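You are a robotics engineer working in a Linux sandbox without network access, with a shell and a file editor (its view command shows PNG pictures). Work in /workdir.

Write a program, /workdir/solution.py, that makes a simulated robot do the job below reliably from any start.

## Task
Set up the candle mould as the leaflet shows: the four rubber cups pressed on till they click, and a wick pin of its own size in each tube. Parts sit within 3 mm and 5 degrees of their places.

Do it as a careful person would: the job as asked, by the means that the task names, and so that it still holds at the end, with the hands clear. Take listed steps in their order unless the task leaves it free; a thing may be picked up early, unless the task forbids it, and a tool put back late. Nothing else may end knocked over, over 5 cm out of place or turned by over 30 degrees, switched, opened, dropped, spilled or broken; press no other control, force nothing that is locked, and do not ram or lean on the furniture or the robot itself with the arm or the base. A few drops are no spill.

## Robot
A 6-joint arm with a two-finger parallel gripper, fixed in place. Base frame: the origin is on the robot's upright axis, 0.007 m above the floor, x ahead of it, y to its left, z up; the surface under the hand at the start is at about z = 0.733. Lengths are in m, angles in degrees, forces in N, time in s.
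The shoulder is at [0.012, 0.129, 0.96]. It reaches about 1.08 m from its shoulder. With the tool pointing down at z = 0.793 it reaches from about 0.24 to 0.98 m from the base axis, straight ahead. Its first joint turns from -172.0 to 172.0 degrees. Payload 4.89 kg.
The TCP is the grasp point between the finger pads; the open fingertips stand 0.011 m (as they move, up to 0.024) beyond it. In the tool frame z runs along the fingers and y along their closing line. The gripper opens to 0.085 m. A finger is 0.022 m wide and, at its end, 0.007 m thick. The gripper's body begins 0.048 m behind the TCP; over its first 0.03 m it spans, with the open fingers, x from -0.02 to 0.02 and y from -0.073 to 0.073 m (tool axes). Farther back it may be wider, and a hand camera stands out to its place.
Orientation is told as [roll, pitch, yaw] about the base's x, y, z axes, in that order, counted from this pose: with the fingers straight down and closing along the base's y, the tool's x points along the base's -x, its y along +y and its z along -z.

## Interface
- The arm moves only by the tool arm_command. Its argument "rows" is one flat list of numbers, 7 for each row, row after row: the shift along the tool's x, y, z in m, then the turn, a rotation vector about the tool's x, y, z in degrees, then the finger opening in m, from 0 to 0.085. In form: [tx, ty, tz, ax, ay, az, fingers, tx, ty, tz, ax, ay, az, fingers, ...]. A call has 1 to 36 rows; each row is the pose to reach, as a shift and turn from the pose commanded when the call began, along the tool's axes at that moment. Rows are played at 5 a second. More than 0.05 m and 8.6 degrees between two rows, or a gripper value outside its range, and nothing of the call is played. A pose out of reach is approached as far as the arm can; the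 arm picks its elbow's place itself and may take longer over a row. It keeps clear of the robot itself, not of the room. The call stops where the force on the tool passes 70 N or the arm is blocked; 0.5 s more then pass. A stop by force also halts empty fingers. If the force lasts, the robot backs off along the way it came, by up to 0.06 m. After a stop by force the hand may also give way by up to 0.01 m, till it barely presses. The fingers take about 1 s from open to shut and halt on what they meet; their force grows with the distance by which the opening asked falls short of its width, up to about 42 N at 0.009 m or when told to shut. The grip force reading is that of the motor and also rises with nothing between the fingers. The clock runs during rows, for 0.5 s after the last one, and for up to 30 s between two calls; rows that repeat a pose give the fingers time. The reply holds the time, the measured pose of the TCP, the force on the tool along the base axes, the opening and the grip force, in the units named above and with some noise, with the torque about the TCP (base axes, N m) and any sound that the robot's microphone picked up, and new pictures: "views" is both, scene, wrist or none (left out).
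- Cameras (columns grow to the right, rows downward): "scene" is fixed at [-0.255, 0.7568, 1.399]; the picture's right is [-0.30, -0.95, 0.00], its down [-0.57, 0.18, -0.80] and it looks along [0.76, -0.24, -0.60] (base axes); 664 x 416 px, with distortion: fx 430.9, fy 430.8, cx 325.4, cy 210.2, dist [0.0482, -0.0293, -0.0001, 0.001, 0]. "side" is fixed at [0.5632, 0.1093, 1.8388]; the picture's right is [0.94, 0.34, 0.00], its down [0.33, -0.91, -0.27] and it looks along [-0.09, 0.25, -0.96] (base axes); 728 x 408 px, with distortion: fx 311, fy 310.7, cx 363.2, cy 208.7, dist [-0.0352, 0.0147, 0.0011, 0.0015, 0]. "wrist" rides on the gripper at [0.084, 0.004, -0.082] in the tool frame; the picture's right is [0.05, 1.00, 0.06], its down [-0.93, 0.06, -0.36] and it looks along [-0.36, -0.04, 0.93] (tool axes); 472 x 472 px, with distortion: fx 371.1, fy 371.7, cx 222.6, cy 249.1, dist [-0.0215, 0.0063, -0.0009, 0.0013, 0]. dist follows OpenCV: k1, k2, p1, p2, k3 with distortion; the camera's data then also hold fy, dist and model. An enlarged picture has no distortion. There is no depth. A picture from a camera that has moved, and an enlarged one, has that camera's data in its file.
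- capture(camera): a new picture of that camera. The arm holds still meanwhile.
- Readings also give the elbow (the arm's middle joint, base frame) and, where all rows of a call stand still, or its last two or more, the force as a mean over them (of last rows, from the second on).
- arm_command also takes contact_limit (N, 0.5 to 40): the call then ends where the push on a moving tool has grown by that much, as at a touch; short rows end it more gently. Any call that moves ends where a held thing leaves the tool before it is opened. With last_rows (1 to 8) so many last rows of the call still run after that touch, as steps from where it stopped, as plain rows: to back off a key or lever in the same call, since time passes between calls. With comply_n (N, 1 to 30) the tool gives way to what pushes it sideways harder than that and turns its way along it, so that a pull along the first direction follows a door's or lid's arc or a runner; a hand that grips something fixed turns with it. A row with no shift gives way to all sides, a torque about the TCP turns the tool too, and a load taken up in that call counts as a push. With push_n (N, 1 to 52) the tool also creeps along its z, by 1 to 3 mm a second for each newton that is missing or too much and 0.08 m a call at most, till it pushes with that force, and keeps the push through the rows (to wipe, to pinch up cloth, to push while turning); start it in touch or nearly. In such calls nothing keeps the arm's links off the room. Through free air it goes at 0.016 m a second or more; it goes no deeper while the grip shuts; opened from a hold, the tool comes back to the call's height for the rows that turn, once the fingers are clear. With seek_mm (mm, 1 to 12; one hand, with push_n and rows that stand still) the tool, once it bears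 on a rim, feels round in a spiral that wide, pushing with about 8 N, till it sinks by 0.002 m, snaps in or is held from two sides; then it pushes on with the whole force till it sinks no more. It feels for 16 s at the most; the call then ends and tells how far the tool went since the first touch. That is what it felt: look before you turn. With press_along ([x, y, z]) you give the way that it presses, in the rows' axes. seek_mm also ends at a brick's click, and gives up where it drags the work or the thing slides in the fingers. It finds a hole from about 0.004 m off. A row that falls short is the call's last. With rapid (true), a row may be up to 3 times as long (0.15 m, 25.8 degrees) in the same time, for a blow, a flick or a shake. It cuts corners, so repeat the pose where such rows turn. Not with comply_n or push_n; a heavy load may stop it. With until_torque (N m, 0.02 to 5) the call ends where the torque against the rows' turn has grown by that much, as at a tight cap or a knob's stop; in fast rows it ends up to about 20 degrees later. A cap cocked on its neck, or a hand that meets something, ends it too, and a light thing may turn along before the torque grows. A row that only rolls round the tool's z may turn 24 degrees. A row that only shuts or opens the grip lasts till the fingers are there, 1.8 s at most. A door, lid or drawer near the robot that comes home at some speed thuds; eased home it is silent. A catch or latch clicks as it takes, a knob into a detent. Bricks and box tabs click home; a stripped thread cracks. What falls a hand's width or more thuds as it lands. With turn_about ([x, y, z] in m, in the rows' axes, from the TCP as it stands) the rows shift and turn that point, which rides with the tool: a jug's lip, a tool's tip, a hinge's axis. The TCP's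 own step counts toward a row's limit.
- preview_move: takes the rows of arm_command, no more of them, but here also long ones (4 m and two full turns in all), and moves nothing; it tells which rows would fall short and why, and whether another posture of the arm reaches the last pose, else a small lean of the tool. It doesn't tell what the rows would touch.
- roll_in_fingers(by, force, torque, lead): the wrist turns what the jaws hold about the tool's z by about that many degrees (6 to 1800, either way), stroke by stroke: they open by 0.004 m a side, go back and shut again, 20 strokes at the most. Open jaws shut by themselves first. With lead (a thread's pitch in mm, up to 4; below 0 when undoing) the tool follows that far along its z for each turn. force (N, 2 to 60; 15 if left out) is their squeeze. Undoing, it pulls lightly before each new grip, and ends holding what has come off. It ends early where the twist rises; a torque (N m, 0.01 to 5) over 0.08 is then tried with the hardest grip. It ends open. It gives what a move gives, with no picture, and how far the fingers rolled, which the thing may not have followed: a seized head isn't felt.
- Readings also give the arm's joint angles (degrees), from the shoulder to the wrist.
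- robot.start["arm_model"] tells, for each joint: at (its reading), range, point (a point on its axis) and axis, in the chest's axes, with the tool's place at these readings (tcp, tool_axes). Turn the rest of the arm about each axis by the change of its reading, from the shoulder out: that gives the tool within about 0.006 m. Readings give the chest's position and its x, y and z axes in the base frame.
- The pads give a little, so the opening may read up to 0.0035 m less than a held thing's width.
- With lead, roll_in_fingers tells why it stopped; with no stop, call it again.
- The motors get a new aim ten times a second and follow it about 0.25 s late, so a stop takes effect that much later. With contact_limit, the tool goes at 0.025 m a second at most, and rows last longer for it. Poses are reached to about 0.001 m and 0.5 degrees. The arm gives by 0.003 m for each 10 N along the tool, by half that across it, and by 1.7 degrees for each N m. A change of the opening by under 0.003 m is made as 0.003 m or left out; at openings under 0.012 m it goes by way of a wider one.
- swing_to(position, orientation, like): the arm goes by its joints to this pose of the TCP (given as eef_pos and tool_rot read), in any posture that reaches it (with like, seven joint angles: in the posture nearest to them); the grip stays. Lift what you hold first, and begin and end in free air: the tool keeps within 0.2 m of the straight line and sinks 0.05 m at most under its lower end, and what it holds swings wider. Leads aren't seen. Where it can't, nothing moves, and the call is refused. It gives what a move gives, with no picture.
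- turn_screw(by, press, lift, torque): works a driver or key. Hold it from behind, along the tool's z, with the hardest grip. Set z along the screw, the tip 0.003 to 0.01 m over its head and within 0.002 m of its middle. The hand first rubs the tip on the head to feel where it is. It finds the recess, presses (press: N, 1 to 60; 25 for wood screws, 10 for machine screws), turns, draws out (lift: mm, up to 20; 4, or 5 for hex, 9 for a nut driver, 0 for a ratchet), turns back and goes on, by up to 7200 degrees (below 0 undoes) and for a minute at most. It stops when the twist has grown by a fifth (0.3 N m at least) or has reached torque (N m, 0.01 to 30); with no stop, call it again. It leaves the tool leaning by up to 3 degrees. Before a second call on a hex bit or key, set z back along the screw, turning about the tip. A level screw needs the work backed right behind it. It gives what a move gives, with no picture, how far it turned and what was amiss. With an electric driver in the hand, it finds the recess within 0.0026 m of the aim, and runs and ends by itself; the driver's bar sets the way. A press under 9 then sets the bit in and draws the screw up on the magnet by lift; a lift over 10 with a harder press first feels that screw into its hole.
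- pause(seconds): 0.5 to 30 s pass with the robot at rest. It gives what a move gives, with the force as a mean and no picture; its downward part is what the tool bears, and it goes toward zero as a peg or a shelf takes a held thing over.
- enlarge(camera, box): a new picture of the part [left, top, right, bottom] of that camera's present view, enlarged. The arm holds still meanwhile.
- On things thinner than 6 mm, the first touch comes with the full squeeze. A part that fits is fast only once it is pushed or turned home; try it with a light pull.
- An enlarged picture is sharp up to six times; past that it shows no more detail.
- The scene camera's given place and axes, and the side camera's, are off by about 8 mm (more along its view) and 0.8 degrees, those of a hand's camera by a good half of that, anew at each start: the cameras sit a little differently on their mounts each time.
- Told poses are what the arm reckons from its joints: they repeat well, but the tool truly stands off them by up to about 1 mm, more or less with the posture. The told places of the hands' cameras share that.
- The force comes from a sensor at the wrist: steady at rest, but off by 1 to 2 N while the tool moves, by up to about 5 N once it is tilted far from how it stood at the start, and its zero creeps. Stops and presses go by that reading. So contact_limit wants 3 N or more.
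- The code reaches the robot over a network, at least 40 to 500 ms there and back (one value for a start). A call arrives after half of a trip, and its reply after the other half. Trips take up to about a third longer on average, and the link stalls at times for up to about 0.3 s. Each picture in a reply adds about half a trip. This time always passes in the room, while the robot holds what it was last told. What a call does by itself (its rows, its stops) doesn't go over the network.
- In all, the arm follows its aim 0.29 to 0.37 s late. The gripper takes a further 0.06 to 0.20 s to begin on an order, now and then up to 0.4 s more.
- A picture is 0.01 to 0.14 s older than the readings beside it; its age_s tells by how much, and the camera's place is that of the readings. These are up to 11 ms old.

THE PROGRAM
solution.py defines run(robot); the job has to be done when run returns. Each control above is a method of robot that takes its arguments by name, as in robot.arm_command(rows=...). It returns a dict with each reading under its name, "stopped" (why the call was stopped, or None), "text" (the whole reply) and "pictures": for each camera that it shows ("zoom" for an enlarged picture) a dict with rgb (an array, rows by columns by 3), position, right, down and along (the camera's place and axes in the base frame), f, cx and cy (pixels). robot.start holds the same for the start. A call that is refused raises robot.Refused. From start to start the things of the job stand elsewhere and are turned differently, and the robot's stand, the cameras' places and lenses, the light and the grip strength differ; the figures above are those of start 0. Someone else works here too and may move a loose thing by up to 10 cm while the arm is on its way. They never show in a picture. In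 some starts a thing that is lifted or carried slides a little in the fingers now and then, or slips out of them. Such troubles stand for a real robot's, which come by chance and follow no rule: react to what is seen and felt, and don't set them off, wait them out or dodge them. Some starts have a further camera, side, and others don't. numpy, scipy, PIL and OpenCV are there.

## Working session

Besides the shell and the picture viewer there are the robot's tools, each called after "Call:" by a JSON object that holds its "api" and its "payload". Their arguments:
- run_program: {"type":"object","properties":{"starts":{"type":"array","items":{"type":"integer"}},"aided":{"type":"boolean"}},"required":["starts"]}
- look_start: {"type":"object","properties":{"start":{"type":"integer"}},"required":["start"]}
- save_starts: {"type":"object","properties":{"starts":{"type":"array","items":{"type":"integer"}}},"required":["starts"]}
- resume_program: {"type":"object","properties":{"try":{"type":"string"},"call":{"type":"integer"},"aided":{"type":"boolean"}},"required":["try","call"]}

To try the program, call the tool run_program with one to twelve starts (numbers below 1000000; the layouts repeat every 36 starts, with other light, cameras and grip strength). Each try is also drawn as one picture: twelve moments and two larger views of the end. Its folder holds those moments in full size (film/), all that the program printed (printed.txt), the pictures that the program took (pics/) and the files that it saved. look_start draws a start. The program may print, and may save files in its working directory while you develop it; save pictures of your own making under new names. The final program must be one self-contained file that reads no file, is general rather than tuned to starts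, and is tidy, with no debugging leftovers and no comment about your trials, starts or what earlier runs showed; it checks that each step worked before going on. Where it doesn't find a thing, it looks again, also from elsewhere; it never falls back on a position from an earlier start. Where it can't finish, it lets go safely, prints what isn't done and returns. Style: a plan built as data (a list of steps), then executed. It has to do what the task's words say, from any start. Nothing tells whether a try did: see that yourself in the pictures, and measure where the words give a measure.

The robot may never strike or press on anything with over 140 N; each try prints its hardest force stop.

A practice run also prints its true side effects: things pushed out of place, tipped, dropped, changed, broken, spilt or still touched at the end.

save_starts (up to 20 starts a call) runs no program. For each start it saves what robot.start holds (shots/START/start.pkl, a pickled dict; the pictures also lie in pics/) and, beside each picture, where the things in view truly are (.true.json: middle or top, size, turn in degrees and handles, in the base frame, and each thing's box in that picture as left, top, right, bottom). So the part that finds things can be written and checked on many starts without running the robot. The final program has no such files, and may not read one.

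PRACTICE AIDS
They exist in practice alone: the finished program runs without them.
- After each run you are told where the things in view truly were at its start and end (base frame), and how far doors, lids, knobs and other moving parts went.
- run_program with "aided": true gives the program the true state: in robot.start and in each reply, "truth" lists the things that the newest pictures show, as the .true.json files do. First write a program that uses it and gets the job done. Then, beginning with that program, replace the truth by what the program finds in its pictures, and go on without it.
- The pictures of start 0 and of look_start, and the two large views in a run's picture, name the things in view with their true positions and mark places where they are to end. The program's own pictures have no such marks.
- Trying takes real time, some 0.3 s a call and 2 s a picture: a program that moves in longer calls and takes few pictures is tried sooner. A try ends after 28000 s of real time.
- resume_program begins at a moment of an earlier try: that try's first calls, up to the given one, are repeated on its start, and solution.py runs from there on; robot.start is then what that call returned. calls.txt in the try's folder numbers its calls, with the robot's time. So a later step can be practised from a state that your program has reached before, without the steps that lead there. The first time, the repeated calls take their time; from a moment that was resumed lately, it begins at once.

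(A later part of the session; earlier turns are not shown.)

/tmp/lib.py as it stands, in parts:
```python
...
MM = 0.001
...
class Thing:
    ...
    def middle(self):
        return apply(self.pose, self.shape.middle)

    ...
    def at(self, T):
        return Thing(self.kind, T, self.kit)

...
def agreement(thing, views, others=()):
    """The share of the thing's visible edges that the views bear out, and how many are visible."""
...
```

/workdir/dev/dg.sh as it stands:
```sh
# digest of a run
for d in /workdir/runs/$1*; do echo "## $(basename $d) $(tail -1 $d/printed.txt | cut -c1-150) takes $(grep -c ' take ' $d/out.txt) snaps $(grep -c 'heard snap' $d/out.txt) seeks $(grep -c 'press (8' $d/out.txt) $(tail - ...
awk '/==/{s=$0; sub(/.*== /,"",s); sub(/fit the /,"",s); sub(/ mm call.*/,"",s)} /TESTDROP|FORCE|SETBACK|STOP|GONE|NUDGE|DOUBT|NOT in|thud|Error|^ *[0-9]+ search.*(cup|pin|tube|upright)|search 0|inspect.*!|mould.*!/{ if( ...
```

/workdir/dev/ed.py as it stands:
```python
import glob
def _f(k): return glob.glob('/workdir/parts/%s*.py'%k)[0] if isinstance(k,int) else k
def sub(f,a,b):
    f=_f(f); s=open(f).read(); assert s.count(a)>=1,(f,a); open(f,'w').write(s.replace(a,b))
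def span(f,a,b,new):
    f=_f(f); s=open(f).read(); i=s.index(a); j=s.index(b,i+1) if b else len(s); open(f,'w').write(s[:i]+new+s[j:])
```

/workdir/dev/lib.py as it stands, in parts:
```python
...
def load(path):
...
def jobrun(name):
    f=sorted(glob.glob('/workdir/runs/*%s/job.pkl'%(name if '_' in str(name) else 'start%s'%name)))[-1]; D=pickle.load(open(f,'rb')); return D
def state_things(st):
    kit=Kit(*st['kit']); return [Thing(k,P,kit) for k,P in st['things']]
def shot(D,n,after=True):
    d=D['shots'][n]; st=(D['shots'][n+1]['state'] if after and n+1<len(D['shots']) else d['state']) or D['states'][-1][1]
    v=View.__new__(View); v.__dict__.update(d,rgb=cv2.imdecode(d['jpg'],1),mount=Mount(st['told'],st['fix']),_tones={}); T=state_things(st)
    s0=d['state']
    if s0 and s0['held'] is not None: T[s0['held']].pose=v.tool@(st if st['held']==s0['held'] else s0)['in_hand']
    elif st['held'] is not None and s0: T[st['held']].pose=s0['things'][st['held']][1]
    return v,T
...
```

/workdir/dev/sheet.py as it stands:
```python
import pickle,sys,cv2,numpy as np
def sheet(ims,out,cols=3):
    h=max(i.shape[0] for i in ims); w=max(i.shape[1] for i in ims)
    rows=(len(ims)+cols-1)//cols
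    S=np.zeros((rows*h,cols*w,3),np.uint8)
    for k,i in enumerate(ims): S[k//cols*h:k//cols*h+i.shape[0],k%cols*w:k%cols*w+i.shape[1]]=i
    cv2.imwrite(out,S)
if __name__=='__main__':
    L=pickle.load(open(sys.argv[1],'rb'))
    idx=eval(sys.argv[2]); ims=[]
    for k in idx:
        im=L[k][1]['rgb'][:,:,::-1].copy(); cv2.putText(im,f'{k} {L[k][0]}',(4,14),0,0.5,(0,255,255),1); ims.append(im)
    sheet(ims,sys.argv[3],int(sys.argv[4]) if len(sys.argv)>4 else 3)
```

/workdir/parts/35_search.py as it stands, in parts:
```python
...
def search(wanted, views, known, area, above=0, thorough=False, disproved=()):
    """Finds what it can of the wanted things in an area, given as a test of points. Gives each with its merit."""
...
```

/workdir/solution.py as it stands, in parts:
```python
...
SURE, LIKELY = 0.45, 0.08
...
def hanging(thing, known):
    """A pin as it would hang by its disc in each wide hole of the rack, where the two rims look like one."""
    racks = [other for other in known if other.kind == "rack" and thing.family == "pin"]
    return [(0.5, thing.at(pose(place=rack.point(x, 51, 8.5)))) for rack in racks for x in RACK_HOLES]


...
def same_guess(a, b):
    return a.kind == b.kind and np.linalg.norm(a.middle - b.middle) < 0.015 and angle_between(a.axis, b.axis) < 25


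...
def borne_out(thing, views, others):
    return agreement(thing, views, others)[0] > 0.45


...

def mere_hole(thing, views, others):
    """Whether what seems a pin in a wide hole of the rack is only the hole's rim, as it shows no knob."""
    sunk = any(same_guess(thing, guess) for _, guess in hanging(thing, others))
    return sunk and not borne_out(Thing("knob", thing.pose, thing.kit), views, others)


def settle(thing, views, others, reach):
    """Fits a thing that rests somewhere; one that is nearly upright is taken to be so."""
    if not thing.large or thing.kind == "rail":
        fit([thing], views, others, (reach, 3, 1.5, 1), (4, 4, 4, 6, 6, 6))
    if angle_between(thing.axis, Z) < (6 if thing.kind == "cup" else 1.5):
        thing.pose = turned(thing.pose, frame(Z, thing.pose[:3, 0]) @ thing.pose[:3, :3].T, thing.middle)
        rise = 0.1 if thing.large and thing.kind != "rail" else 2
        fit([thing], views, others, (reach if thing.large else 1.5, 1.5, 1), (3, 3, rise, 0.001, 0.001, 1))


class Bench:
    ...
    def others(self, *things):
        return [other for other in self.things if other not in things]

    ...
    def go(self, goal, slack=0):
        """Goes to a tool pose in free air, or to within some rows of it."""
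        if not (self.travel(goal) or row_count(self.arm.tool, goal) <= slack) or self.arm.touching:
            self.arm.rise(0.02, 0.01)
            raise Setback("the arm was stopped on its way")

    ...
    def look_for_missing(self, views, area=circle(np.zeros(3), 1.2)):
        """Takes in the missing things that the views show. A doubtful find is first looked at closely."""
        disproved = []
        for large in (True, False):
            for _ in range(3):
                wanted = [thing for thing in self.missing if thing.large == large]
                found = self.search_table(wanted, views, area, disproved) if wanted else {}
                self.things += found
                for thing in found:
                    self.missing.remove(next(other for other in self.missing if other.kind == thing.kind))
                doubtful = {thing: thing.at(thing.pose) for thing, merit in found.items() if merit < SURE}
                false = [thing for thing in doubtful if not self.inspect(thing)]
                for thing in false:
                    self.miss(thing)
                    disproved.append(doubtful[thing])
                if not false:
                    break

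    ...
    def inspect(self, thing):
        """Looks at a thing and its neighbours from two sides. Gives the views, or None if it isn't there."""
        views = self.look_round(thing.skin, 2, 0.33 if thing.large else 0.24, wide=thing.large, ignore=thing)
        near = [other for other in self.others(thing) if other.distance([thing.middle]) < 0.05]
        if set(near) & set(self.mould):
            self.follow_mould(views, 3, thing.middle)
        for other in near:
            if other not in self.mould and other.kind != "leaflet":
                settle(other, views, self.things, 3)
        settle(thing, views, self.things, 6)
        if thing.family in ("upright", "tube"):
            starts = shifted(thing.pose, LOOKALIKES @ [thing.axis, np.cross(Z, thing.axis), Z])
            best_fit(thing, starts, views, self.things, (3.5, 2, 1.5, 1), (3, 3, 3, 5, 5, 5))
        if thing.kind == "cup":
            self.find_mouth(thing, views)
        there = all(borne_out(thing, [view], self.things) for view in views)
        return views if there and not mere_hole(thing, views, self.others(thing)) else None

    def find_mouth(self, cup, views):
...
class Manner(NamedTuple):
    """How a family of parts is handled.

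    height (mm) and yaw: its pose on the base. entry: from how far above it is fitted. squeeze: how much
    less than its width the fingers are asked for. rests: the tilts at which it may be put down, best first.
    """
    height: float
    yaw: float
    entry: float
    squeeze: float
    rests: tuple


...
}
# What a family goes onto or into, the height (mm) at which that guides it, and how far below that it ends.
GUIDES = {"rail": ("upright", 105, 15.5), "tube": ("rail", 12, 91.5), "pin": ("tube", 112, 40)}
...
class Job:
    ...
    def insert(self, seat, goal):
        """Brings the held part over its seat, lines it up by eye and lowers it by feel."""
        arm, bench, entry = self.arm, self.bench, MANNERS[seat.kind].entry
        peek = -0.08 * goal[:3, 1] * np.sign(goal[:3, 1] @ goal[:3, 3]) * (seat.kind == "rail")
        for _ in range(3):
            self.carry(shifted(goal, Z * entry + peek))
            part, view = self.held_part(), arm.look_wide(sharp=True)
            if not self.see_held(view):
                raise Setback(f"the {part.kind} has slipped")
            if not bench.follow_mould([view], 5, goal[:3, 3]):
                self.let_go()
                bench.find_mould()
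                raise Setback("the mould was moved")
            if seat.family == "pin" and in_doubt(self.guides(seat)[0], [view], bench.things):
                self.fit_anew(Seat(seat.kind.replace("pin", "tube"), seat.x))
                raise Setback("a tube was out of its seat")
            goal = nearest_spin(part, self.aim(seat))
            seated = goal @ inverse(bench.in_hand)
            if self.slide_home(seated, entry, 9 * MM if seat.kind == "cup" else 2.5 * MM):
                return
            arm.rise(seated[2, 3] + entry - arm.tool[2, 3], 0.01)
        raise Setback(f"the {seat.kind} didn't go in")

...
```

View /workdir/v/x.png

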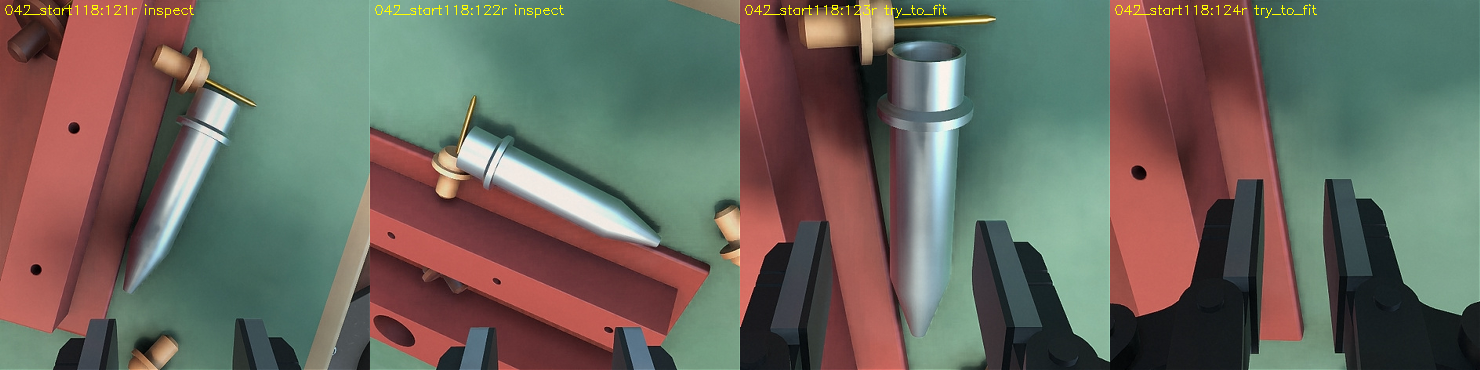

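```bash
cd /workdir && sed -n 1,135p parts/60_grasps.py; cat > dev/t43.py <<'EOF'
import glob,re
from collections import Counter
takes=Counter(); slips=Counter(); seen=set(); n=0
for f in sorted(glob.glob('runs/0[2-9]*/out.txt'),reverse=True):
    s=f.split('start')[1].split('/')[0]; txt=open(f).read()
    if 'TESTDROP' in txt or '== restore' in txt or s in seen: continue
    seen.add(s); n+=1; ev=[]; L=txt.split('\n'); k=0
    for i,l in enumerate(L):
        m=re.search(r'inspect ([a-z ]+)\[.*?\]/(\d+)',l)
        if m: kind,tilt=m[1],int(m[2])
        m=re.search(r'take cost \S+ hold (\d+)',l)
        if m: key=(kind,int(m[1]),'up' if tilt<30 else 'lie'); takes[key]+=1; k+=1
        m=re.search(r"SETBACK the (.*) (didn't get|didn't come|has slipped)",l)
        if m: slips[key]+=1; ev.append('#%d %s/h%d/%s:%s'%(k,*key,m[2][-4:]))
    if ev: print(s,' | '.join(ev))
print(n,'starts')
for k in sorted(takes): print(k,slips[k],'/',takes[k])
EOF
python3 dev/t43.py
```

```text
# ---------------------------------------------------------------- taking hold

class Hold(NamedTuple):
    """Two opposite points (mm) where the pads may take a thing, which is alike for some length up its axis.

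    Only a firm hold will do for fitting the thing. bite: how far (mm) the pads should reach past the points.
    sides: from where the hand may come, as angles round the line between the points. release: how much
    wider (mm) the fingers open to let go; they must not then match another width of the thing and catch it.
    """
    left: tuple
    right: tuple
    length: float = 0
    cost: float = 0
    firm: bool = False
    bite: float = 3
    sides: range = range(0, 360, 10)
    release: float = 10


def across(width, low, high, side=Y, off_axis=0, **traits):
    middle = Z * low + np.cross(Z, side) * off_axis
    return Hold(tuple(middle - side * width / 2), tuple(middle + side * width / 2), high - low, **traits)


def cup_holds():
    top, middle = across(22, 8.5, 16, firm=True, sides=range(-30, 31, 10)), across(22, 4, 12, cost=0.3)
    rims = [across(22, low, low + 5, cost=0.6, sides=range(0, 360, 5)) for low in (0, 11)]
    return [top, middle, *rims, Hold((0, 6, 0), (0, 6, 16), cost=2, sides=range(1))]


def upright_holds():
    faces = [across(13.7, 78, 98, firm=True), across(13.7, 10, 30)]
    edges = [across(width, low, low + 12, X, off_axis, cost=cost, firm=low > 60) for off_axis in (-4, 4)
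             for width, low, cost in ((49.6, 72, 0.6), (23.8, 94, 1.4), (49.6, 44, 0.4), (49.6, 12, 1.4))]
    return faces + edges


def tube_holds(bore):
    neck = across(2 * bore + 3, 97, 112, firm=True)
    body = [across(2 * bore + 1.4, 58, 76), across(2 * bore + 1.4, 74, 90, cost=0.3),
            across(2 * bore + 1.4, 44, 60, cost=0.3), across(2 * bore + 1.4, 28, 42, cost=1)]
    collar_and_mouth = Hold((0, bore + 3, 91.6), (0, bore - 2.1, 112.1), cost=2, bite=1, sides=range(1))
    return [neck, *body, collar_and_mouth]


def pin_holds(bore):
    knob = across(12, 45, 59, firm=True, release=6)
    rim, wire = across(2 * bore + 3.4, 40, 43, cost=1), across(3, 15, 31, cost=1.5)
    head, ends = Hold((0, 3 - bore, 33), (0, 4, 61), cost=2), Hold((0, 0, 0), (0, 2, 61), cost=2)
    return [knob, rim, wire, head, ends]


HOLDS = {
    "cup": cup_holds(),
    "upright": upright_holds(),
    "rail": [across(52, 0, 12, off_axis=x, cost=abs(x) / 20, firm=abs(x) < 40) for x in (0, -30, 30, -55, 55)],
    **{f"{size} tube": tube_holds(bore) for size, bore in BORE.items()},
    **{f"{size} pin": pin_holds(bore) for size, bore in BORE.items()},
}
APPROACH = 0.045
SHUT, RUN_UP, NUDGE = 0.002, 0.019, 0.014


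@lru_cache(maxsize=None)
def grips(shape, hold):
    """Poses of the tool on a shape that take it by a hold, each with its cost and the width between the pads."""
    left, right = np.multiply([hold.left, hold.right], shape.mm)
    width, closing, bite = np.linalg.norm(right - left), unit(right - left), hold.bite * MM
    tip = tip_reach(width)
    line = (left + right) / 2 + np.outer(np.linspace(0, hold.length, 16), Z) * shape.mm
    offsets = np.array([(x, 0, tip / MM - depth) for x in range(-10, 11) for depth in range(2, 18)]) * MM
    found = []
    for R in turn(closing, hold.sides) @ np.roll(frame(closing, -Z), -1, axis=1):
        held, body = ((points - line.mean(0)) @ R + offsets[:, None] for points in (line, shape.skin[::2]))
        cover = np.clip(np.minimum((11 - np.abs(held[..., 0]) / MM) / 3, (tip - held[..., 2]) / bite), 0, 1.5)
        cover = np.minimum(cover, 0.7 + 0.2 * cover).mean(1)
        aside, wide, beyond = np.abs(body[..., 0]), np.abs(body[..., 1]) > width / 2 + 0.5 * MM, body[..., 2] - tip
        fouled = (wide & (aside < 12.5 * MM) & (beyond < bite - 1.5 * MM)) | ((aside < 0.04) & (beyond < -0.05))
        costs = hold.cost + 4 * (1 - cover) + (np.abs(offsets[:, 0]) / 30 + (tip - offsets[:, 2]) / 100) / MM
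        kept = []
        for k in np.argsort(costs):
            apart = all(np.linalg.norm(offsets[k] - offsets[j]) > 2.5 * MM for j in kept)
            deeper = bool(kept) and offsets[k, 2] < offsets[kept[0], 2] - 1.5 * MM
            if cover[k] > 0.5 and apart and not deeper and not fouled[k].any():
                kept.append(k)
        found += [(pose(R, line.mean(0) - R @ offsets[k]), costs[k], width, hold) for k in kept]
    return found


class Site:
    """The room round one place: how far a point is, sideways, from anything that stands about as high."""

    HALF, HEIGHT, AMPLE = 110, 160, 6

    def __init__(self, things, centre):
        level = things[0].kit.level
        self.corner = np.r_[centre[:2] - self.HALF * MM, level]
        ground = self.corner[:2] + (np.moveaxis(np.indices((2 * self.HALF,) * 2), 0, -1) + 0.5) * MM
        heights = (Relief(things, level, 0, MM).under(ground) - level) / MM
        tops = np.clip(heights + 1.8, 0, self.HEIGHT - 1).astype(int)
        self.gaps = np.full((self.HEIGHT, *tops.shape), self.AMPLE, np.float32)
        levels = np.union1d([0], tops)
        for low, high in zip(levels, levels[1:]):
            gaps = cv2.distanceTransform(np.uint8(tops < high), cv2.DIST_L2, 3) - 0.5
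            self.gaps[low:high, 1:-1, 1:-1] = np.minimum(gaps, self.AMPLE)[1:-1, 1:-1]

    def gap(self, poses, opening):
        """For each tool pose, the least room (mm) round the fingers."""
        points = hand_shape(round(opening, 3)).skin @ np.swapaxes(poses[:, :3, :3], 1, 2) + poses[:, None, :3, 3]
        cells = np.clip((points - self.corner) / MM, 0, np.roll(self.gaps.shape, -1) - 1).astype(int)
        return self.gaps[cells[..., 2], cells[..., 0], cells[..., 1]].min(1).astype(float)


def tightness(gap):
    return np.where(gap > 0.4, 6 / np.maximum(gap, 0.4) - 1, np.inf)


def effort(poses, widths, rise, room, most_tilt):
    """A cost for coming straight down to each tool pose from some height; infinite where that plainly fails."""
    tilt, cant = (np.degrees(np.arccos(np.clip(-poses[..., 2, k], -1, 1))) - level for k, level in ((2, 0), (1, 90)))
    costs = np.where((tilt < most_tilt) & (np.abs(cant) < 35), (tilt / 42) ** 2 + (cant / 15) ** 2, np.inf)
    usable = np.nonzero(costs < np.inf)
    poses, half, tip = poses[usable], widths[usable[0]] / 2 + 3 * MM, tip_reach(widths[usable[0]])
    corners = np.array([(np.full(len(tip), x * MM), y * half, tip) for x in (-10, 10) for y in (-1, 1)])
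    corners = np.einsum("nij,kjn->kni", poses[:, :3, :3], corners) + poses[:, :3, 3]
    raised = shifted(poses, Z * rise)
    stretch = room.kinematics.solve(raised)[1]
    possible = room.kinematics.reaches(poses) & room.kinematics.reaches(raised) & (stretch < 0.988)
    possible &= np.all(corners[..., 2] > room.exact.under(corners) + MM, axis=0)
    possible[possible] = room.body_gap(poses[possible], thinning=12) > 0.006
    costs[usable] += np.where(possible, 25 * np.maximum(stretch - 0.95, 0), np.inf)
    return costs


def spins(thing):
119 #7 rail/h0/up: get | #9 stout tube/h0/up:come | #11 stout tube/h0/up:come
118 #9 stout tube/h0/up:come | #11 slim tube/h5/lie: get | #13 slim tube/h1/lie:come
113 #5 upright/h0/up:come | #9 stout tube/h0/up:come | #17 stout pin/h0/lie: get | #18 stout pin/h0/up:come | #19 stout pin/h0/up:come | #20 stout pin/h0/up:come | #21 stout pin/h0/up:come | #22 stout pin/h0/up:come
104 #5 upright/h0/up:come | #15 stout tube/h0/up:come
109 #5 cup/h0/up:pped
99 #11 slim tube/h0/lie:come
94 #5 upright/h0/up: get | #12 slim tube/h0/lie:come
88 #5 cup/h0/up: get
86 #7 rail/h0/up: get | #10 stout tube/h0/up: get
85 #9 stout tube/h0/up:come | #10 stout tube/h0/up:come
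83 #7 rail/h0/up: get | #8 rail/h0/up: get | #17 slim pin/h1/lie: get
82 #12 slim tube/h5/lie: get
55 starts
('cup', 0, 'up') 2 / 232
('cup', 3, 'lie') 0 / 1
('rail', 0, 'up') 4 / 59
('slim pin', 0, 'lie') 0 / 101
('slim pin', 0, 'up') 0 / 19
('slim pin', 1, 'lie') 1 / 70
('slim pin', 2, 'lie') 0 / 11
('slim pin', 3, 'lie') 0 / 8
('slim tube', 0, 'lie') 2 / 106
('slim tube', 0, 'up') 0 / 11
('slim tube', 1, 'lie') 1 / 19
('slim tube', 2, 'lie') 0 / 2
('slim tube', 3, 'lie') 0 / 5
('slim tube', 4, 'lie') 0 / 3
('slim tube', 5, 'lie') 2 / 26
('stout pin', 0, 'lie') 1 / 100
('stout pin', 0, 'up') 5 / 11
('stout pin', 1, 'lie') 0 / 12
('stout pin', 2, 'lie') 0 / 1
('stout pin', 3, 'lie') 0 / 3
('stout tube', 0, 'lie') 0 / 2
('stout tube', 0, 'up') 8 / 116
('stout tube', 3, 'lie') 0 / 2
('upright', 0, 'lie') 0 / 1
('upright', 0, 'up') 3 / 106
('upright', 2, 'up') 0 / 4
('upright', 6, 'up') 0 / 3
```

Call:
{"api": "run_program", "payload": {"starts": [121,122,123,124]}}

```text
start 121: the program ran to its end; ended at 1497 s after 646 calls; force stops 0; side effects: none; picture: runs/043_start121/film.png
truly, at the start (base frame, m): candle mould base middle [0.564, 0.454, 0.755], turned 135.0 degrees; oak upright middle [0.303, 0.756, 0.801], turned 136.0 degrees; oak upright middle [0.401, 0.662, 0.801], turned 135.0 degrees; holed rail middle [0.405, 0.764, 0.761], turned -44.0 degrees; slim pewter tube middle [0.731, 0.345, 0.76], turned 38.0 degrees; slim wick pin middle [0.794, 0.273, 0.763], turned 12.0 degrees; stout pewter tube middle [0.759, 0.137, 0.795], turned 46.0 degrees; stout wick pin middle [1.028, 0.262, 0.751], turned -63.0 degrees; stout pewter tube middle [0.949, 0.131, 0.795], turned -63.0 degrees; stout wick pin middle [0.884, 0.204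, 0.759], turned 10.0 degrees; slim pewter tube middle [0.677, 0.201, 0.752], turned -72.0 degrees; slim wick pin middle [0.726, 0.191, 0.755], turned -38.0 degrees; rubber cup middle [0.187, 0.676, 0.748], turned 134.0 degrees; rubber cup middle [0.27, 0.659, 0.755], turned 134.0 degrees; rubber cup middle [0.422, 0.548, 0.748], turned -13.0 degrees; rubber cup middle [0.412, 0.595, 0.755], turned 55.0 degrees
truly, at the end (base frame, m): candle mould base middle [0.564, 0.454, 0.755], turned 135.0 degrees; oak upright middle [0.649, 0.371, 0.805], turned 45.0 degrees; oak upright middle [0.479, 0.539, 0.805], turned 45.0 degrees; holed rail middle [0.564, 0.455, 0.845], turned -45.0 degrees; slim pewter tube middle [0.62, 0.399, 0.816], turned -102.0 degrees; slim wick pin middle [0.62, 0.4, 0.861], turned 60.0 degrees; stout pewter tube middle [0.545, 0.475, 0.816], turned 40.0 degrees; stout wick pin middle [0.545, 0.476, 0.861], turned 146.0 degrees; stout pewter tube middle [0.584, 0.436, 0.816], turned -107.0 degrees; stout wick pin middle [0.584, 0.436, 0.861], turned 169.0 degrees; slim pewter tube middle [0.508, 0.511, 0.816], turned 12.0 degrees; slim wick pin middle [0.507, 0.512, 0.861], turned 36.0 degrees; rubber cup middle [0.584, 0.434, 0.759], turned 10.0 degrees; rubber cup middle [0.62, 0.399, 0.759], turned 74.0 degrees; rubber cup middle [0.508, 0.51, 0.759], turned 166.0 degrees; rubber cup middle [0.544, 0.474, 0.759], turned -58.0 degrees
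The candle mould is set up.

start 122: the program ran to its end; ended at 1045 s after 552 calls; force stops 0; side effects: none; picture: runs/043_start122/film.png
truly, at the start (base frame, m): candle mould base middle [0.688, -0.002, 0.746], turned 3.0 degrees; oak upright middle [0.624, 0.416, 0.793], turned 91.0 degrees; oak upright middle [0.627, 0.277, 0.793], turned 91.0 degrees; holed rail middle [0.703, 0.348, 0.752], turned -89.0 degrees; slim pewter tube middle [0.522, -0.19, 0.743], turned 173.0 degrees; slim wick pin middle [0.625, -0.167, 0.75], turned -165.0 degrees; stout pewter tube middle [0.731, -0.48, 0.786], turned 109.0 degrees; stout wick pin middle [0.631, -0.343, 0.754], turned 10.0 degrees; stout pewter tube middle [0.517, -0.424, 0.786], turned -96.0 degrees; stout wick pin middle [0.759, -0.375, 0.742], turned 152.0 degrees; slim pewter tube middle [0.488, -0.245, 0.743], turned -161.0 degrees; slim wick pin middle [0.665, -0.117, 0.742], turned 92.0 degrees; rubber cup middle [0.723, 0.545, 0.738], turned -144.0 degrees; rubber cup middle [0.524, 0.397, 0.746], turned -77.0 degrees; rubber cup middle [0.59, 0.367, 0.746], turned 17.0 degrees; rubber cup middle [0.543, 0.249, 0.746], turned -47.0 degrees
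truly, at the end (base frame, m): candle mould base middle [0.688, -0.002, 0.746], turned 3.0 degrees; oak upright middle [0.809, 0.005, 0.797], turned 93.0 degrees; oak upright middle [0.567, -0.009, 0.797], turned 93.0 degrees; holed rail middle [0.688, -0.002, 0.837], turned 3.0 degrees; slim pewter tube middle [0.768, 0.003, 0.808], turned 110.0 degrees; slim wick pin middle [0.768, 0.003, 0.854], turned -130.0 degrees; stout pewter tube middle [0.717, 0.0, 0.808], turned -175.0 degrees; stout wick pin middle [0.717, 0.0, 0.854], turned 151.0 degrees; stout pewter tube middle [0.66, -0.003, 0.808], turned 60.0 degrees; stout wick pin middle [0.66, -0.003, 0.854], turned 101.0 degrees; slim pewter tube middle [0.608, -0.006, 0.808], turned -22.0 degrees; slim wick pin middle [0.608, -0.007, 0.854], turned -44.0 degrees; rubber cup middle [0.717, 0.0, 0.75], turned 167.0 degrees; rubber cup middle [0.659, -0.003, 0.75], turned -101.0 degrees; rubber cup middle [0.768, 0.003, 0.75], turned -171.0 degrees; rubber cup middle [0.608, -0.006, 0.75], turned -90.0 degrees
The candle mould is set up.

start 123: the program ran to its end; ended at 1069 s after 533 calls; force stops 0; side effects: none; picture: runs/043_start123/film.png
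truly, at the start (base frame, m): candle mould base middle [0.564, 0.493, 0.756], turned -157.0 degrees; oak upright middle [0.251, 0.831, 0.801], turned 128.0 degrees; oak upright middle [0.335, 0.726, 0.801], turned 128.0 degrees; holed rail middle [0.352, 0.825, 0.761], turned -52.0 degrees; slim pewter tube middle [0.507, 0.321, 0.752], turned 153.0 degrees; slim wick pin middle [0.562, 0.253, 0.755], turned -82.0 degrees; stout pewter tube middle [0.698, 0.254, 0.802], turned 103.0 degrees; stout wick pin middle [0.622, 0.186, 0.752], turned -14.0 degrees; stout pewter tube middle [0.794, 0.189, 0.794], turned -149.0 degrees; stout wick pin middle [0.876, 0.264, 0.752], turned 28.0 degrees; slim pewter tube middle [0.599, 0.153, 0.752], turned -8.0 degrees; slim wick pin middle [0.618, 0.453, 0.755], turned -76.0 degrees; rubber cup middle [0.169, 0.709, 0.748], turned -55.0 degrees; rubber cup middle [0.399, 0.653, 0.748], turned -141.0 degrees; rubber cup middle [0.228, 0.754, 0.756], turned 8.0 degrees; rubber cup middle [0.381, 0.697, 0.756], turned 8.0 degrees
truly, at the end (base frame, m): candle mould base middle [0.564, 0.493, 0.756], turned -157.0 degrees; oak upright middle [0.456, 0.447, 0.805], turned -67.0 degrees; oak upright middle [0.672, 0.539, 0.805], turned 113.0 degrees; holed rail middle [0.564, 0.493, 0.844], turned 23.0 degrees; slim pewter tube middle [0.492, 0.463, 0.815], turned -87.0 degrees; slim wick pin middle [0.492, 0.463, 0.86], turned -67.0 degrees; stout pewter tube middle [0.538, 0.481, 0.815], turned 48.0 degrees; stout wick pin middle [0.538, 0.481, 0.86], turned 61.0 degrees; stout pewter tube middle [0.59, 0.503, 0.815], turned 62.0 degrees; stout wick pin middle [0.59, 0.504, 0.86], turned -123.0 degrees; slim pewter tube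 middle [0.635, 0.523, 0.815], turned 35.0 degrees; slim wick pin middle [0.635, 0.524, 0.86], turned 56.0 degrees; rubber cup middle [0.59, 0.504, 0.76], turned -88.0 degrees; rubber cup middle [0.538, 0.482, 0.76], turned -39.0 degrees; rubber cup middle [0.635, 0.523, 0.76], turned -79.0 degrees; rubber cup middle [0.493, 0.462, 0.76], turned 22.0 degrees
The candle mould is set up.

start 124: the program ran to its end; ended at 1054 s after 552 calls; force stops 0; side effects: none; picture: runs/043_start124/film.png
truly, at the start (base frame, m): candle mould base middle [0.571, 0.393, 0.764], turned -132.0 degrees; oak upright middle [0.321, 0.747, 0.807], turned 132.0 degrees; oak upright middle [0.407, 0.65, 0.807], turned 132.0 degrees; holed rail middle [0.419, 0.746, 0.769], turned -48.0 degrees; slim pewter tube middle [0.657, 0.17, 0.761], turned 140.0 degrees; slim wick pin middle [0.773, 0.265, 0.771], turned -128.0 degrees; stout pewter tube middle [1.001, 0.173, 0.801], turned 16.0 degrees; stout wick pin middle [0.729, 0.091, 0.768], turned -106.0 degrees; stout pewter tube middle [0.771, 0.025, 0.801], turned -9.0 degrees; stout wick pin middle [0.937, 0.099, 0.76], turned -32.0 degrees; slim pewter tube middle [0.628, 0.253, 0.761], turned -140.0 degrees; slim wick pin middle [0.726, 0.313, 0.771], turned -124.0 degrees; rubber cup middle [0.185, 0.68, 0.757], turned 28.0 degrees; rubber cup middle [0.402, 0.597, 0.764], turned -119.0 degrees; rubber cup middle [0.376, 0.548, 0.764], turned 113.0 degrees; rubber cup middle [0.502, 0.611, 0.757], turned -48.0 degrees
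truly, at the end (base frame, m): candle mould base middle [0.571, 0.393, 0.764], turned -132.0 degrees; oak upright middle [0.495, 0.309, 0.811], turned 138.0 degrees; oak upright middle [0.647, 0.477, 0.811], turned 138.0 degrees; holed rail middle [0.571, 0.394, 0.849], turned 48.0 degrees; slim pewter tube middle [0.621, 0.449, 0.821], turned 9.0 degrees; slim wick pin middle [0.52, 0.339, 0.864], turned -94.0 degrees; stout pewter tube middle [0.553, 0.374, 0.821], turned -173.0 degrees; stout wick pin middle [0.553, 0.374, 0.864], turned 113.0 degrees; stout pewter tube middle [0.589, 0.414, 0.821], turned -138.0 degrees; stout wick pin middle [0.589, 0.414, 0.864], turned -107.0 degrees; slim pewter tube middle [0.52, 0.338, 0.821], turned 111.0 degrees; slim wick pin middle [0.621, 0.449, 0.864], turned -136.0 degrees; rubber cup middle [0.553, 0.373, 0.768], turned 117.0 degrees; rubber cup middle [0.589, 0.413, 0.768], turned 3.0 degrees; rubber cup middle [0.622, 0.448, 0.768], turned -108.0 degrees; rubber cup middle [0.521, 0.337, 0.768], turned -170.0 degrees
The candle mould is set up.
```

```bash
cd /workdir && rm -f runs/043*/pics/* && bash dev/dg.sh 043 22
```

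```text
## 043_start121 The candle mould is set up. takes 20 snaps 4 seeks 10 1494 END fmax 4.4 cpu 196 mem 663
  -- cup at +29
 368   STOP row 4: the held thing left the tool
  -- rail at +0
 639   STOP row 6: the held thing left the tool
 642 SETBACK the rail didn't get to its place  call 279
  -- slim tube at +81
 995 inspect slim tube[0.68 0.56 0.752]/91 [-0.7 -0.1 1.2] v106:0.16/171! 
1014 search 1/1 8s v108-110 slim tube[0.665 0.546 0.751]/86:0.93
  -- stout pin at -29
1100 inspect stout pin[0.859 0.292 0.775]/0 [0.4 -0.5 -0.5] v119:0.54/99 v119:0.10/73! 
1124 search 1/1 4s v120-122 stout pin[0.884 0.204 0.758]/68:0.74
## 043_start122 The candle mould is set up. takes 18 snaps 4 seeks 1 1044 END fmax 4.9 cpu 136 mem 620
  -- stout tube at -29
 546   STOP row 8: the held thing left the tool
 554 SETBACK the stout tube didn't come with the hand  call 300
 559 inspect stout tube[0.73 -0.48 0.786]/2 [-0.9 -0.4 0.2] v75:0.01/220! 
 576 search 1/1 7s v77-79 stout tube[0.84 -0.459 0.748]/86:0.98
## 043_start123 The candle mould is set up. takes 18 snaps 4 seeks 0 1068 END fmax 3.9 cpu 144 mem 623
  -- rail at +0
 579   STOP short [-0.8 5.9 10.8][-0.2 -0.3 -0.8] [27.3, 31.7, 0.0, 86.1, 117.9, 90.3, -175.4] 
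## 043_start124 The candle mould is set up. takes 19 snaps 4 seeks 4 1053 END fmax 3.3 cpu 141 mem 576
```

```bash
cd /workdir && grep -n "search" runs/043_start121/out.txt | head -8 | cut -c1-200; sed -n '/stout tube at -29/,/stout pin at +29/p' runs/043_start121/out.txt | cut -c1-150; grep -n "press (8" -B1 runs/043_start121/out.txt | cut -c1-140; echo; sed -n '/rail at +0/,/stout tube at -29/p' runs/043_start123/out.txt | cut -c1-220
```

```text
2:  36 search 1/1 2s v0-6 leaflet[0.638 0.89 0.873]/60:1.12
3:  61 search 1/1 5s v0-9 rail[0.406 0.764 0.761]/1:1.84
4:  61 search 1/1 3s v0-9 rack[0.803 0.279 0.762]/1:1.75
5:  61 search 1/1 3s v0-9 tray[0.353 0.709 0.751]/0:0.93
6:  85 search 1/1 1s v10-11 rack[0.804 0.279 0.762]/1:1.36
7: 100 search 1/1 0s v12-13 tray[0.353 0.71 0.75]/0:0.80
8: 100 search 14/14 23s v0-13
119: 665 search 1/1 11s v70-72 rail[0.424 0.737 0.759]/0:1.99
 744 == fit the stout tube at -29 mm call 334
 754 inspect stout tube[0.759 0.136 0.794]/0 [-0.1 -0.4 0] v80:0.68/221 v81:0.74/220 
 754 take cost 0.7 hold 0 tilt 0>0 open +22 call 338
 764   lower short -0.3 
 770   held [-0.3 5.8] -0.1 w-2.6/18N v82:0.75/198 v83:0.79/151 
 780   held [0 -0.2] 0.1 w-2.6/17N v84:0.66/151 
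 780   mould [-0.2 -0.2 0] v84:0.65/328 
 792   lower short 34.8 touch
 794   press (8,) [0 -0.1 -13.2] [-0.8, -0.4, -0.4] None
 797   lower short 1.9 touch
 809   mould [0.5 0.5 0.3] v86:0.78/967 
 809 inspect stout tube[0.546 0.474 0.815]/0 [1.4 -0.3 0.3] v85:0.83/182 v86:0.77/192 
 809   in_place stout tube -29 [0.6 1 0.6][0 0 0]  
 809 == fit the stout tube at +29 mm call 359
 819 inspect stout tube[0.949 0.13 0.793]/0 [-0.6 -0.1 -0.3] v87:0.71/197 v88:0.76/201 
 819 take cost 1.0 hold 0 tilt 10>10 open +22 call 363
 830   lower short -0.5 
 836   held [0 0] -0.1 w-1.8/17N v89:0.67/199 v90:0.76/175 
 847   held [0.2 0.3] 0.1 w-1.8/17N v91:0.69/175 
 847   mould [-0.4 -0.1 0] v91:0.73/468 
 860   lower short 1.8 touch
 871   mould [0.5 -0.1 0.1] v93:0.75/1091 
 871 inspect stout tube[0.585 0.435 0.815]/0 [0.4 -0.2 0.1] v92:0.81/180 v93:0.77/189 
 871   in_place stout tube 29 [-0.1 1 0.6][0 0 0]  
 871 == fit the slim tube at -81 mm call 382
 879 inspect slim tube[0.677 0.201 0.751]/87 [-0.7 -0.4 -0.2] v94:0.77/173 v95:0.80/175 
 879 take cost 2.7 hold 0 tilt 37>50 open +22 call 386
 888   lower short -0.6 
 894   held [0.5 0.3] -0.2 w-2.2/17N v96:0.77/175 v97:0.77/146 
 907   held [0.1 0] 0.1 w-2.2/17N v98:0.75/146 
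 907   mould [-1 -0.3 0] v98:0.64/513 
 914   lower short 34.8 touch
 917   press (8,) [0 0.5 -0.1] [-0.3, 0.4, 6.0] None
 923   press (8,) [0 -1.4 -32.7] [0.9, 2.1, 0.5] it sank and bears again, or is held from two sides
 936   mould [0.5 0.4 0] v100:0.72/1137 
 936 inspect slim tube[0.509 0.51 0.815]/0 [0.6 -0.4 0] v99:0.83/150 v100:0.79/151 
 936   in_place slim tube -81 [0.1 0.5 0.6][0 0 0]  
 936 == fit the slim tube at +81 mm call 408
 944 inspect slim tube[0.732 0.345 0.759]/87 [-0.2 -0.6 -0.2] v101:0.66/173 v102:0.66/169 
 944 take cost 11.6 hold 5 tilt 14>10 open +10 call 412
 961   lower short -0.7 
 966   held [0.1 0] -0.0 w-0.1/21N v103:0.79/196 v104:0.80/163 
 977   held [-0.3 -0.1] -0.0 w-0.1/21N v105:0.70/162 
 981   lower short 1.4 
 995 inspect slim tube[0.68 0.56 0.752]/91 [-0.7 -0.1 1.2] v106:0.16/171! 
1014 search 1/1 8s v108-110 slim tube[0.665 0.546 0.751]/86:0.93
1034 inspect slim tube[0.665 0.546 0.751]/86 [-0.1 -0.5 -0.5] v111:0.64/173 v112:0.71/198 
1034 take cost 2.7 hold 0 tilt 36>50 open +22 call 450
1048   lower short -0.3 
1053   held [-0.1 -0.1] -0.0 w-1.9/17N v113:0.74/146 v114:0.86/104 
1064   held [-0.2 -0.2] -0.2 w-1.9/18N v115:0.77/102 
1064   mould [-0.4 0.7 0] v115:0.60/66 
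1071   lower short 35.1 touch
1074   press (8,) [-0.1 0.2 -0.2] [-0.9, 0.4, 6.1] None
1080   press (8,) [-1.1 -1.4 -33] [0.2, 1.1, 0.2] it sank and bears again, or is held from two sides
1092   mould [-0.1 -0.3 -0.4] v117:0.71/1211 
1092 inspect slim tube[0.62 0.4 0.815]/0 [-0.7 0.1 -0.2] v116:0.74/151 v117:0.79/152 
1092   in_place slim tube 81 [-0.6 0.6 0.8][0 0 0]  
1092 == fit the stout pin at -29 mm call 472
1100 inspect stout pin[0.859 0.292 0.775]/0 [0.4 -0.5 -0.5] v119:0.54/99 v119:0.10/73! 
1124 search 1/1 4s v120-122 stout pin[0.884 0.204 0.758]/68:0.74
1139 inspect stout pin[1.028 0.261 0.75]/68 [0.2 -0.1 -1] v123:0.69/175 v124:0.73/185 
1139 take cost 8.5 hold 0 tilt 28>70 open +32 call 497
1155   lower short -1.0 
1160   held [0 0] 0.2 w-0.5/19N v125:0.68/183 v126:0.85/168 
1175   held [0.6 0.4] -0.3 w-0.5/19N v127:0.82/168 
1175   mould [-0.4 -0.5 0] v127:0.74/661 
1182   lower short 1.7 touch
1194   mould [0.4 0.5 0.2] v129:0.78/979 
1194 inspect stout pin[0.545 0.476 0.861]/0 [0.5 0.7 0.4] v128:0.78/140 v129:0.86/110 
1194   in_place stout pin -29 [0.1 1.5 0.7][0 0 0]  
1194 == fit the stout pin at +29 mm call 518
98- 543   lower short 24.4 touch
99: 546   press (8,) [0 -0.3 -18.4] [-0.7, -0.6, 0.9] None
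100- 548   lower short 5.8 touch
101: 550   press (8,) [0.2 -0.2 0] [-2.3, -1.2, 8.4] None
102: 568   press (8,) [-2.6 1.1 -0.5] [3.0, -3.5, 8.3] None
--
105- 577   lower short 4.8 touch
106: 580   press (8,) [0.1 -0.3 0] [-1.6, -1.1, 6.2] None
107: 597   press (8,) [-1.5 -0.1 -0.9] [-3.9, 1.0, 7.7] None
--
136- 792   lower short 34.8 touch
137: 794   press (8,) [0 -0.1 -13.2] [-0.8, -0.4, -0.4] None
--
160- 914   lower short 34.8 touch
161: 917   press (8,) [0 0.5 -0.1] [-0.3, 0.4, 6.0] None
162: 923   press (8,) [0 -1.4 -32.7] [0.9, 2.1, 0.5] it sank and bears again, or is held from two sides
--
181-1071   lower short 35.1 touch
182:1074   press (8,) [-0.1 0.2 -0.2] [-0.9, 0.4, 6.1] None
183:1080   press (8,) [-1.1 -1.4 -33] [0.2, 1.1, 0.2] it sank and bears again, or is held from two sides

 537 == fit the rail at +0 mm call 264
 550 inspect rail[0.351 0.825 0.76]/0 [-0.7 -0.3 -0.3] v69:0.77/443 v70:0.85/427 
 550 take cost 0.1 hold 0 tilt 0>0 open +22 call 275
 564   lower short -0.0 
 569   held [-0.1 -0.3] 0.1 w-0.0/38N v71:0.81/255 v72:0.72/164 
 579   STOP short [-0.8 5.9 10.8][-0.2 -0.3 -0.8] [27.3, 31.7, 0.0, 86.1, 117.9, 90.3, -175.4] 
 579   held [0.1 -0.1] -0.2 w-0.0/38N v73:0.77/163 
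 580   held [0 -0.2] -0.2 w-0.0/38N v74:0.76/164 
 580   mould [0.2 0 0] v74:0.81/469 
 588   lower short 2.4 touch
 601 inspect rail[0.564 0.493 0.843]/0 [0 -0.1 -0.3] v75:0.78/419 v76:0.82/399 
 601   in_place rail 0 [0 0.1 0.1][0 0 -0.2]  
 601 == fit the stout tube at -29 mm call 305
```

```bash
cd /workdir && sed -n '80,128p' runs/043_start121/out.txt | cut -c1-150; grep -n "press (8" -B4 -A2 runs/043_start124/out.txt | cut -c1-140
```

```text
 454 == fit the upright at -122 mm call 202
 464 inspect upright[0.402 0.661 0.8]/0 [0.1 0.6 0.2] v50:0.77/90 v51:0.68/162 
 464 take cost 0.1 hold 0 tilt 0>0 open +22 call 206
 472   lower short 0.1 
 478   held [-0.2 -0.3] -0.4 w0.3/31N v52:0.73/108 v53:0.73/86 
 482   held [0 -0.1] 0.0 w0.3/31N v54:0.70/86 
 482   mould [0 -0.5 0] v54:0.78/386 
 492   lower short 2.6 touch
 504   mould [-0.3 0.7 -0.4] v56:0.74/617 
 504 inspect upright[0.48 0.538 0.803]/0 [0.4 0.3 -0.7] v55:0.72/90 v56:0.71/174 
 504   in_place upright -122 [0.4 -0.3 -0.3][0 0 0.1]  
 504 == fit the upright at +122 mm call 224
 512 inspect upright[0.304 0.756 0.8]/0 [0.1 -0.5 -0.4] v57:0.77/90 v58:0.57/170 
 512 take cost 0.1 hold 0 tilt 0>0 open +22 call 228
 522   lower short -0.4 
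 527   held [0.1 0] 0.1 w0.3/34N v59:0.75/109 v60:0.77/102 
 538   held [1.5 1.5] -0.4 w0.3/33N v61:0.72/100 
 538   mould [0.3 -0.2 0] v61:0.81/290 
 543   lower short 24.4 touch
 546   press (8,) [0 -0.3 -18.4] [-0.7, -0.6, 0.9] None
 548   lower short 5.8 touch
 550   press (8,) [0.2 -0.2 0] [-2.3, -1.2, 8.4] None
 568   press (8,) [-2.6 1.1 -0.5] [3.0, -3.5, 8.3] None
 571   held [0.3 0.5] 0.1 w0.3/33N v62:0.77/100 
 571   mould [-0.1 -0.4 0] v62:0.81/294 
 577   lower short 4.8 touch
 580   press (8,) [0.1 -0.3 0] [-1.6, -1.1, 6.2] None
 597   press (8,) [-1.5 -0.1 -0.9] [-3.9, 1.0, 7.7] None
 607   mould [0.1 -0.1 0] v64:0.79/387 
 607 inspect upright[0.65 0.37 0.803]/0 [0.5 -0.1 -0.1] v63:0.75/90 v64:0.64/171 
 607   in_place upright 122 [0.3 0.4 -0.1][0 0 0.3]  
 607 == fit the rail at +0 mm call 260
 622 inspect rail[0.406 0.764 0.76]/0 [0.3 -0.2 -1] v65:0.85/387 v66:0.72/415 
 622 take cost 0.1 hold 0 tilt 0>0 open +22 call 271
 633   lower short -0.5 
 639   held [0.4 0.8] -0.1 w-0.0/35N v67:0.79/228 v68:0.73/130 
 639   STOP row 6: the held thing left the tool
 642   held [0 0] 0.0 w-8.7/0N  
 642 SETBACK the rail didn't get to its place  call 279
 665 search 1/1 11s v70-72 rail[0.424 0.737 0.759]/0:1.99
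 689 inspect rail[0.424 0.737 0.76]/0 [0.6 0 0.7] v73:0.83/387 v74:0.73/425 
 689 take cost 0.1 hold 0 tilt 0>0 open +22 call 307
 701   lower short 0.1 
 706   held [0.2 0.1] -0.5 w-0.0/35N v75:0.79/227 v76:0.69/129 
 720   held [-0.1 0] -0.0 w-0.0/35N v77:0.77/128 
 720   mould [-0.2 -0.2 0] v77:0.84/498 
 730   lower short 2.8 touch
 744 inspect rail[0.565 0.455 0.844]/0 [0.2 0.8 0.8] v78:0.77/411 v79:0.79/376 
 744   in_place rail 0 [-0.1 0.8 0.1][0 0 0]  
80- 382   held [-0.1 0] -0.3 w0.0/27N v52:0.79/105 v53:0.78/89 
81- 387   held [0.1 0.1] -0.1 w0.0/26N v54:0.71/89 
82- 387   mould [-0.4 -0.4 0] v54:0.79/352 
83- 390   lower short 19.2 touch
84: 392   press (8,) [-0.1 0 -17.1] [-0.2, -0.7, 4.9] None
85- 404   mould [0.2 -0.4 -0.4] v56:0.83/413 
86- 404 inspect upright[0.647 0.477 0.81]/0 [0 0 -0.3] v55:0.80/92 v56:0.75/169 
--
92- 430   held [-0.1 -0.1] -0.1 w0.0/25N v59:0.76/106 v60:0.73/89 
93- 440   held [1.7 1.1] -0.6 w0.0/25N v61:0.69/100 
94- 440   mould [0.4 0 0] v61:0.84/347 
95- 446   lower short 22.5 touch
96: 448   press (8,) [0 0.3 -13.8] [-0.3, 0.0, 0.7] None
97- 450   lower short 4.7 touch
98: 452   press (8,) [0 0.3 -0.1] [-1.4, -0.2, 8.1] None
99: 469   press (8,) [-3.8 -0.1 -0.9] [9.0, -5.1, 7.3] None
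100- 478   mould [0 0.2 0.3] v63:0.82/492 
101- 478 inspect upright[0.495 0.31 0.81]/0 [0.1 0.6 0.1] v62:0.82/90 v63:0.61/170 
```

```bash
cd /workdir && python3 - <<'EOF'
exec(open('dev/ed.py').read())
span(70,'def mere_hole','def settle','''def in_rack_hole(thing, known):
    """Whether a thing seems a pin that hangs in the rack. Only its knob tells it from an empty hole."""
    return any(same_guess(thing, guess) for _, guess in hanging(thing, known))


''')
sub(70,'''        there = all(borne_out(thing, [view], self.things) for view in views)
        return views if there and not mere_hole(thing, views, self.others(thing)) else None
''','''        knob = Thing("knob", thing.pose, self.kit)
        if in_rack_hole(thing, self.things) and not borne_out(knob, views, self.others(thing)):
            return None
        return views if all(borne_out(thing, [view], self.things) for view in views) else None
''')
sub(70,'''                doubtful = {thing: thing.at(thing.pose) for thing, merit in found.items() if merit < SURE}
''','''                doubtful = {thing: thing.at(thing.pose) for thing, merit in found.items()
                            if merit < SURE or in_rack_hole(thing, self.things)}
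''')
span(80,'    height (mm) and yaw: its pose','# What a family goes','''    height (mm) and yaw: its pose on the base. entry: from how far above it is fitted. leeway: how far short of
    its seat it may be let go. squeeze: how much less than its width the fingers are asked for. rests: the tilts
    at which it may be put down, best first.
    """
    height: float
    yaw: float
    entry: float
    leeway: float
    squeeze: float
    rests: tuple


MANNERS = {
    "cup": Manner(12, 0, 0.026, 0.009, 0.008, (0, 90, 180)),
    "upright": Manner(11.7, 90, 0.034, 0.005, 0.009, (0, 90)),
    "rail": Manner(101.7, 0, 0.032, 0.0025, 0.009, (0,)),
    "stout tube": Manner(21.7, 0, 0.102, 0.0025, 0.005, (86.4,)),
    "slim tube": Manner(21.7, 0, 0.102, 0.0025, 0.005, (86.4,)),
    "stout pin": Manner(93.7, 0, 0.05, 0.0025, 0.005, (68.8, 124)),
    "slim pin": Manner(93.7, 0, 0.05, 0.0025, 0.005, (75.3, 110)),
}
''')
sub(80,'''entry, 9 * MM if seat.kind == "cup" else 2.5 * MM):''','''entry, MANNERS[seat.kind].leeway):''')
EOF
awk 'length>120' parts/*.py; diff -r parts_bak8 parts | grep -c '^[<>]'; cat > dev/t44.py <<'EOF'
exec(open('dev/lib.py').read())
for f in sorted(glob.glob('runs/0[234]*/job.pkl')):
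    D=pickle.load(open(f,'rb'))
    if len(D['states'])<2 or not D['states'][1][1]: continue
    T=state_things(D['states'][1][1]); H=[t for t in T if in_rack_hole(t,T)]
    if H: print(f.split('/')[1],[(t.kind,t.middle.round(3),round((t.middle[2]-t.kit.level)/MM)) for t in H])
EOF
python3 dev/t44.py; cat parts/*.py dev/debug.py > solution.py
```

```text
58
032_start95 [('slim pin', array([0.777, 0.425, 0.785]), 37)]
043_start121 [('stout pin', array([0.859, 0.293, 0.776]), 37)]
```

```bash
cd /workdir && grep "slim pin\[0.77[0-9] 0.42" runs/032_start95/out.txt | cut -c1-200; python3 - <<'EOF'
exec(open('dev/lib.py').read())
import re
D=jobrun('032_start95')
for l in open('runs/032_start95/out.txt'):
    m=re.search(r'inspect slim pin\[(0.77\d 0.42.*?)\].* v(\d+):\S+ v(\d+):',l)
    if m:
        v1,_=shot(D,int(m[2])); v2,T=shot(D,int(m[3])); t=min(T,key=lambda t:np.linalg.norm(t.middle-(.777,.425,.785)))
        print(in_rack_hole(t,T),agreement(Thing('knob',t.pose,t.kit),[v1,v2],[o for o in T if o is not t]))
EOF
```

```text
 910 inspect slim pin[0.778 0.426 0.785]/16 [0 0.2 -0.9] v114:0.86/91 v115:0.86/90 
True (0.7753325878829782, 74.8601893438904)
```

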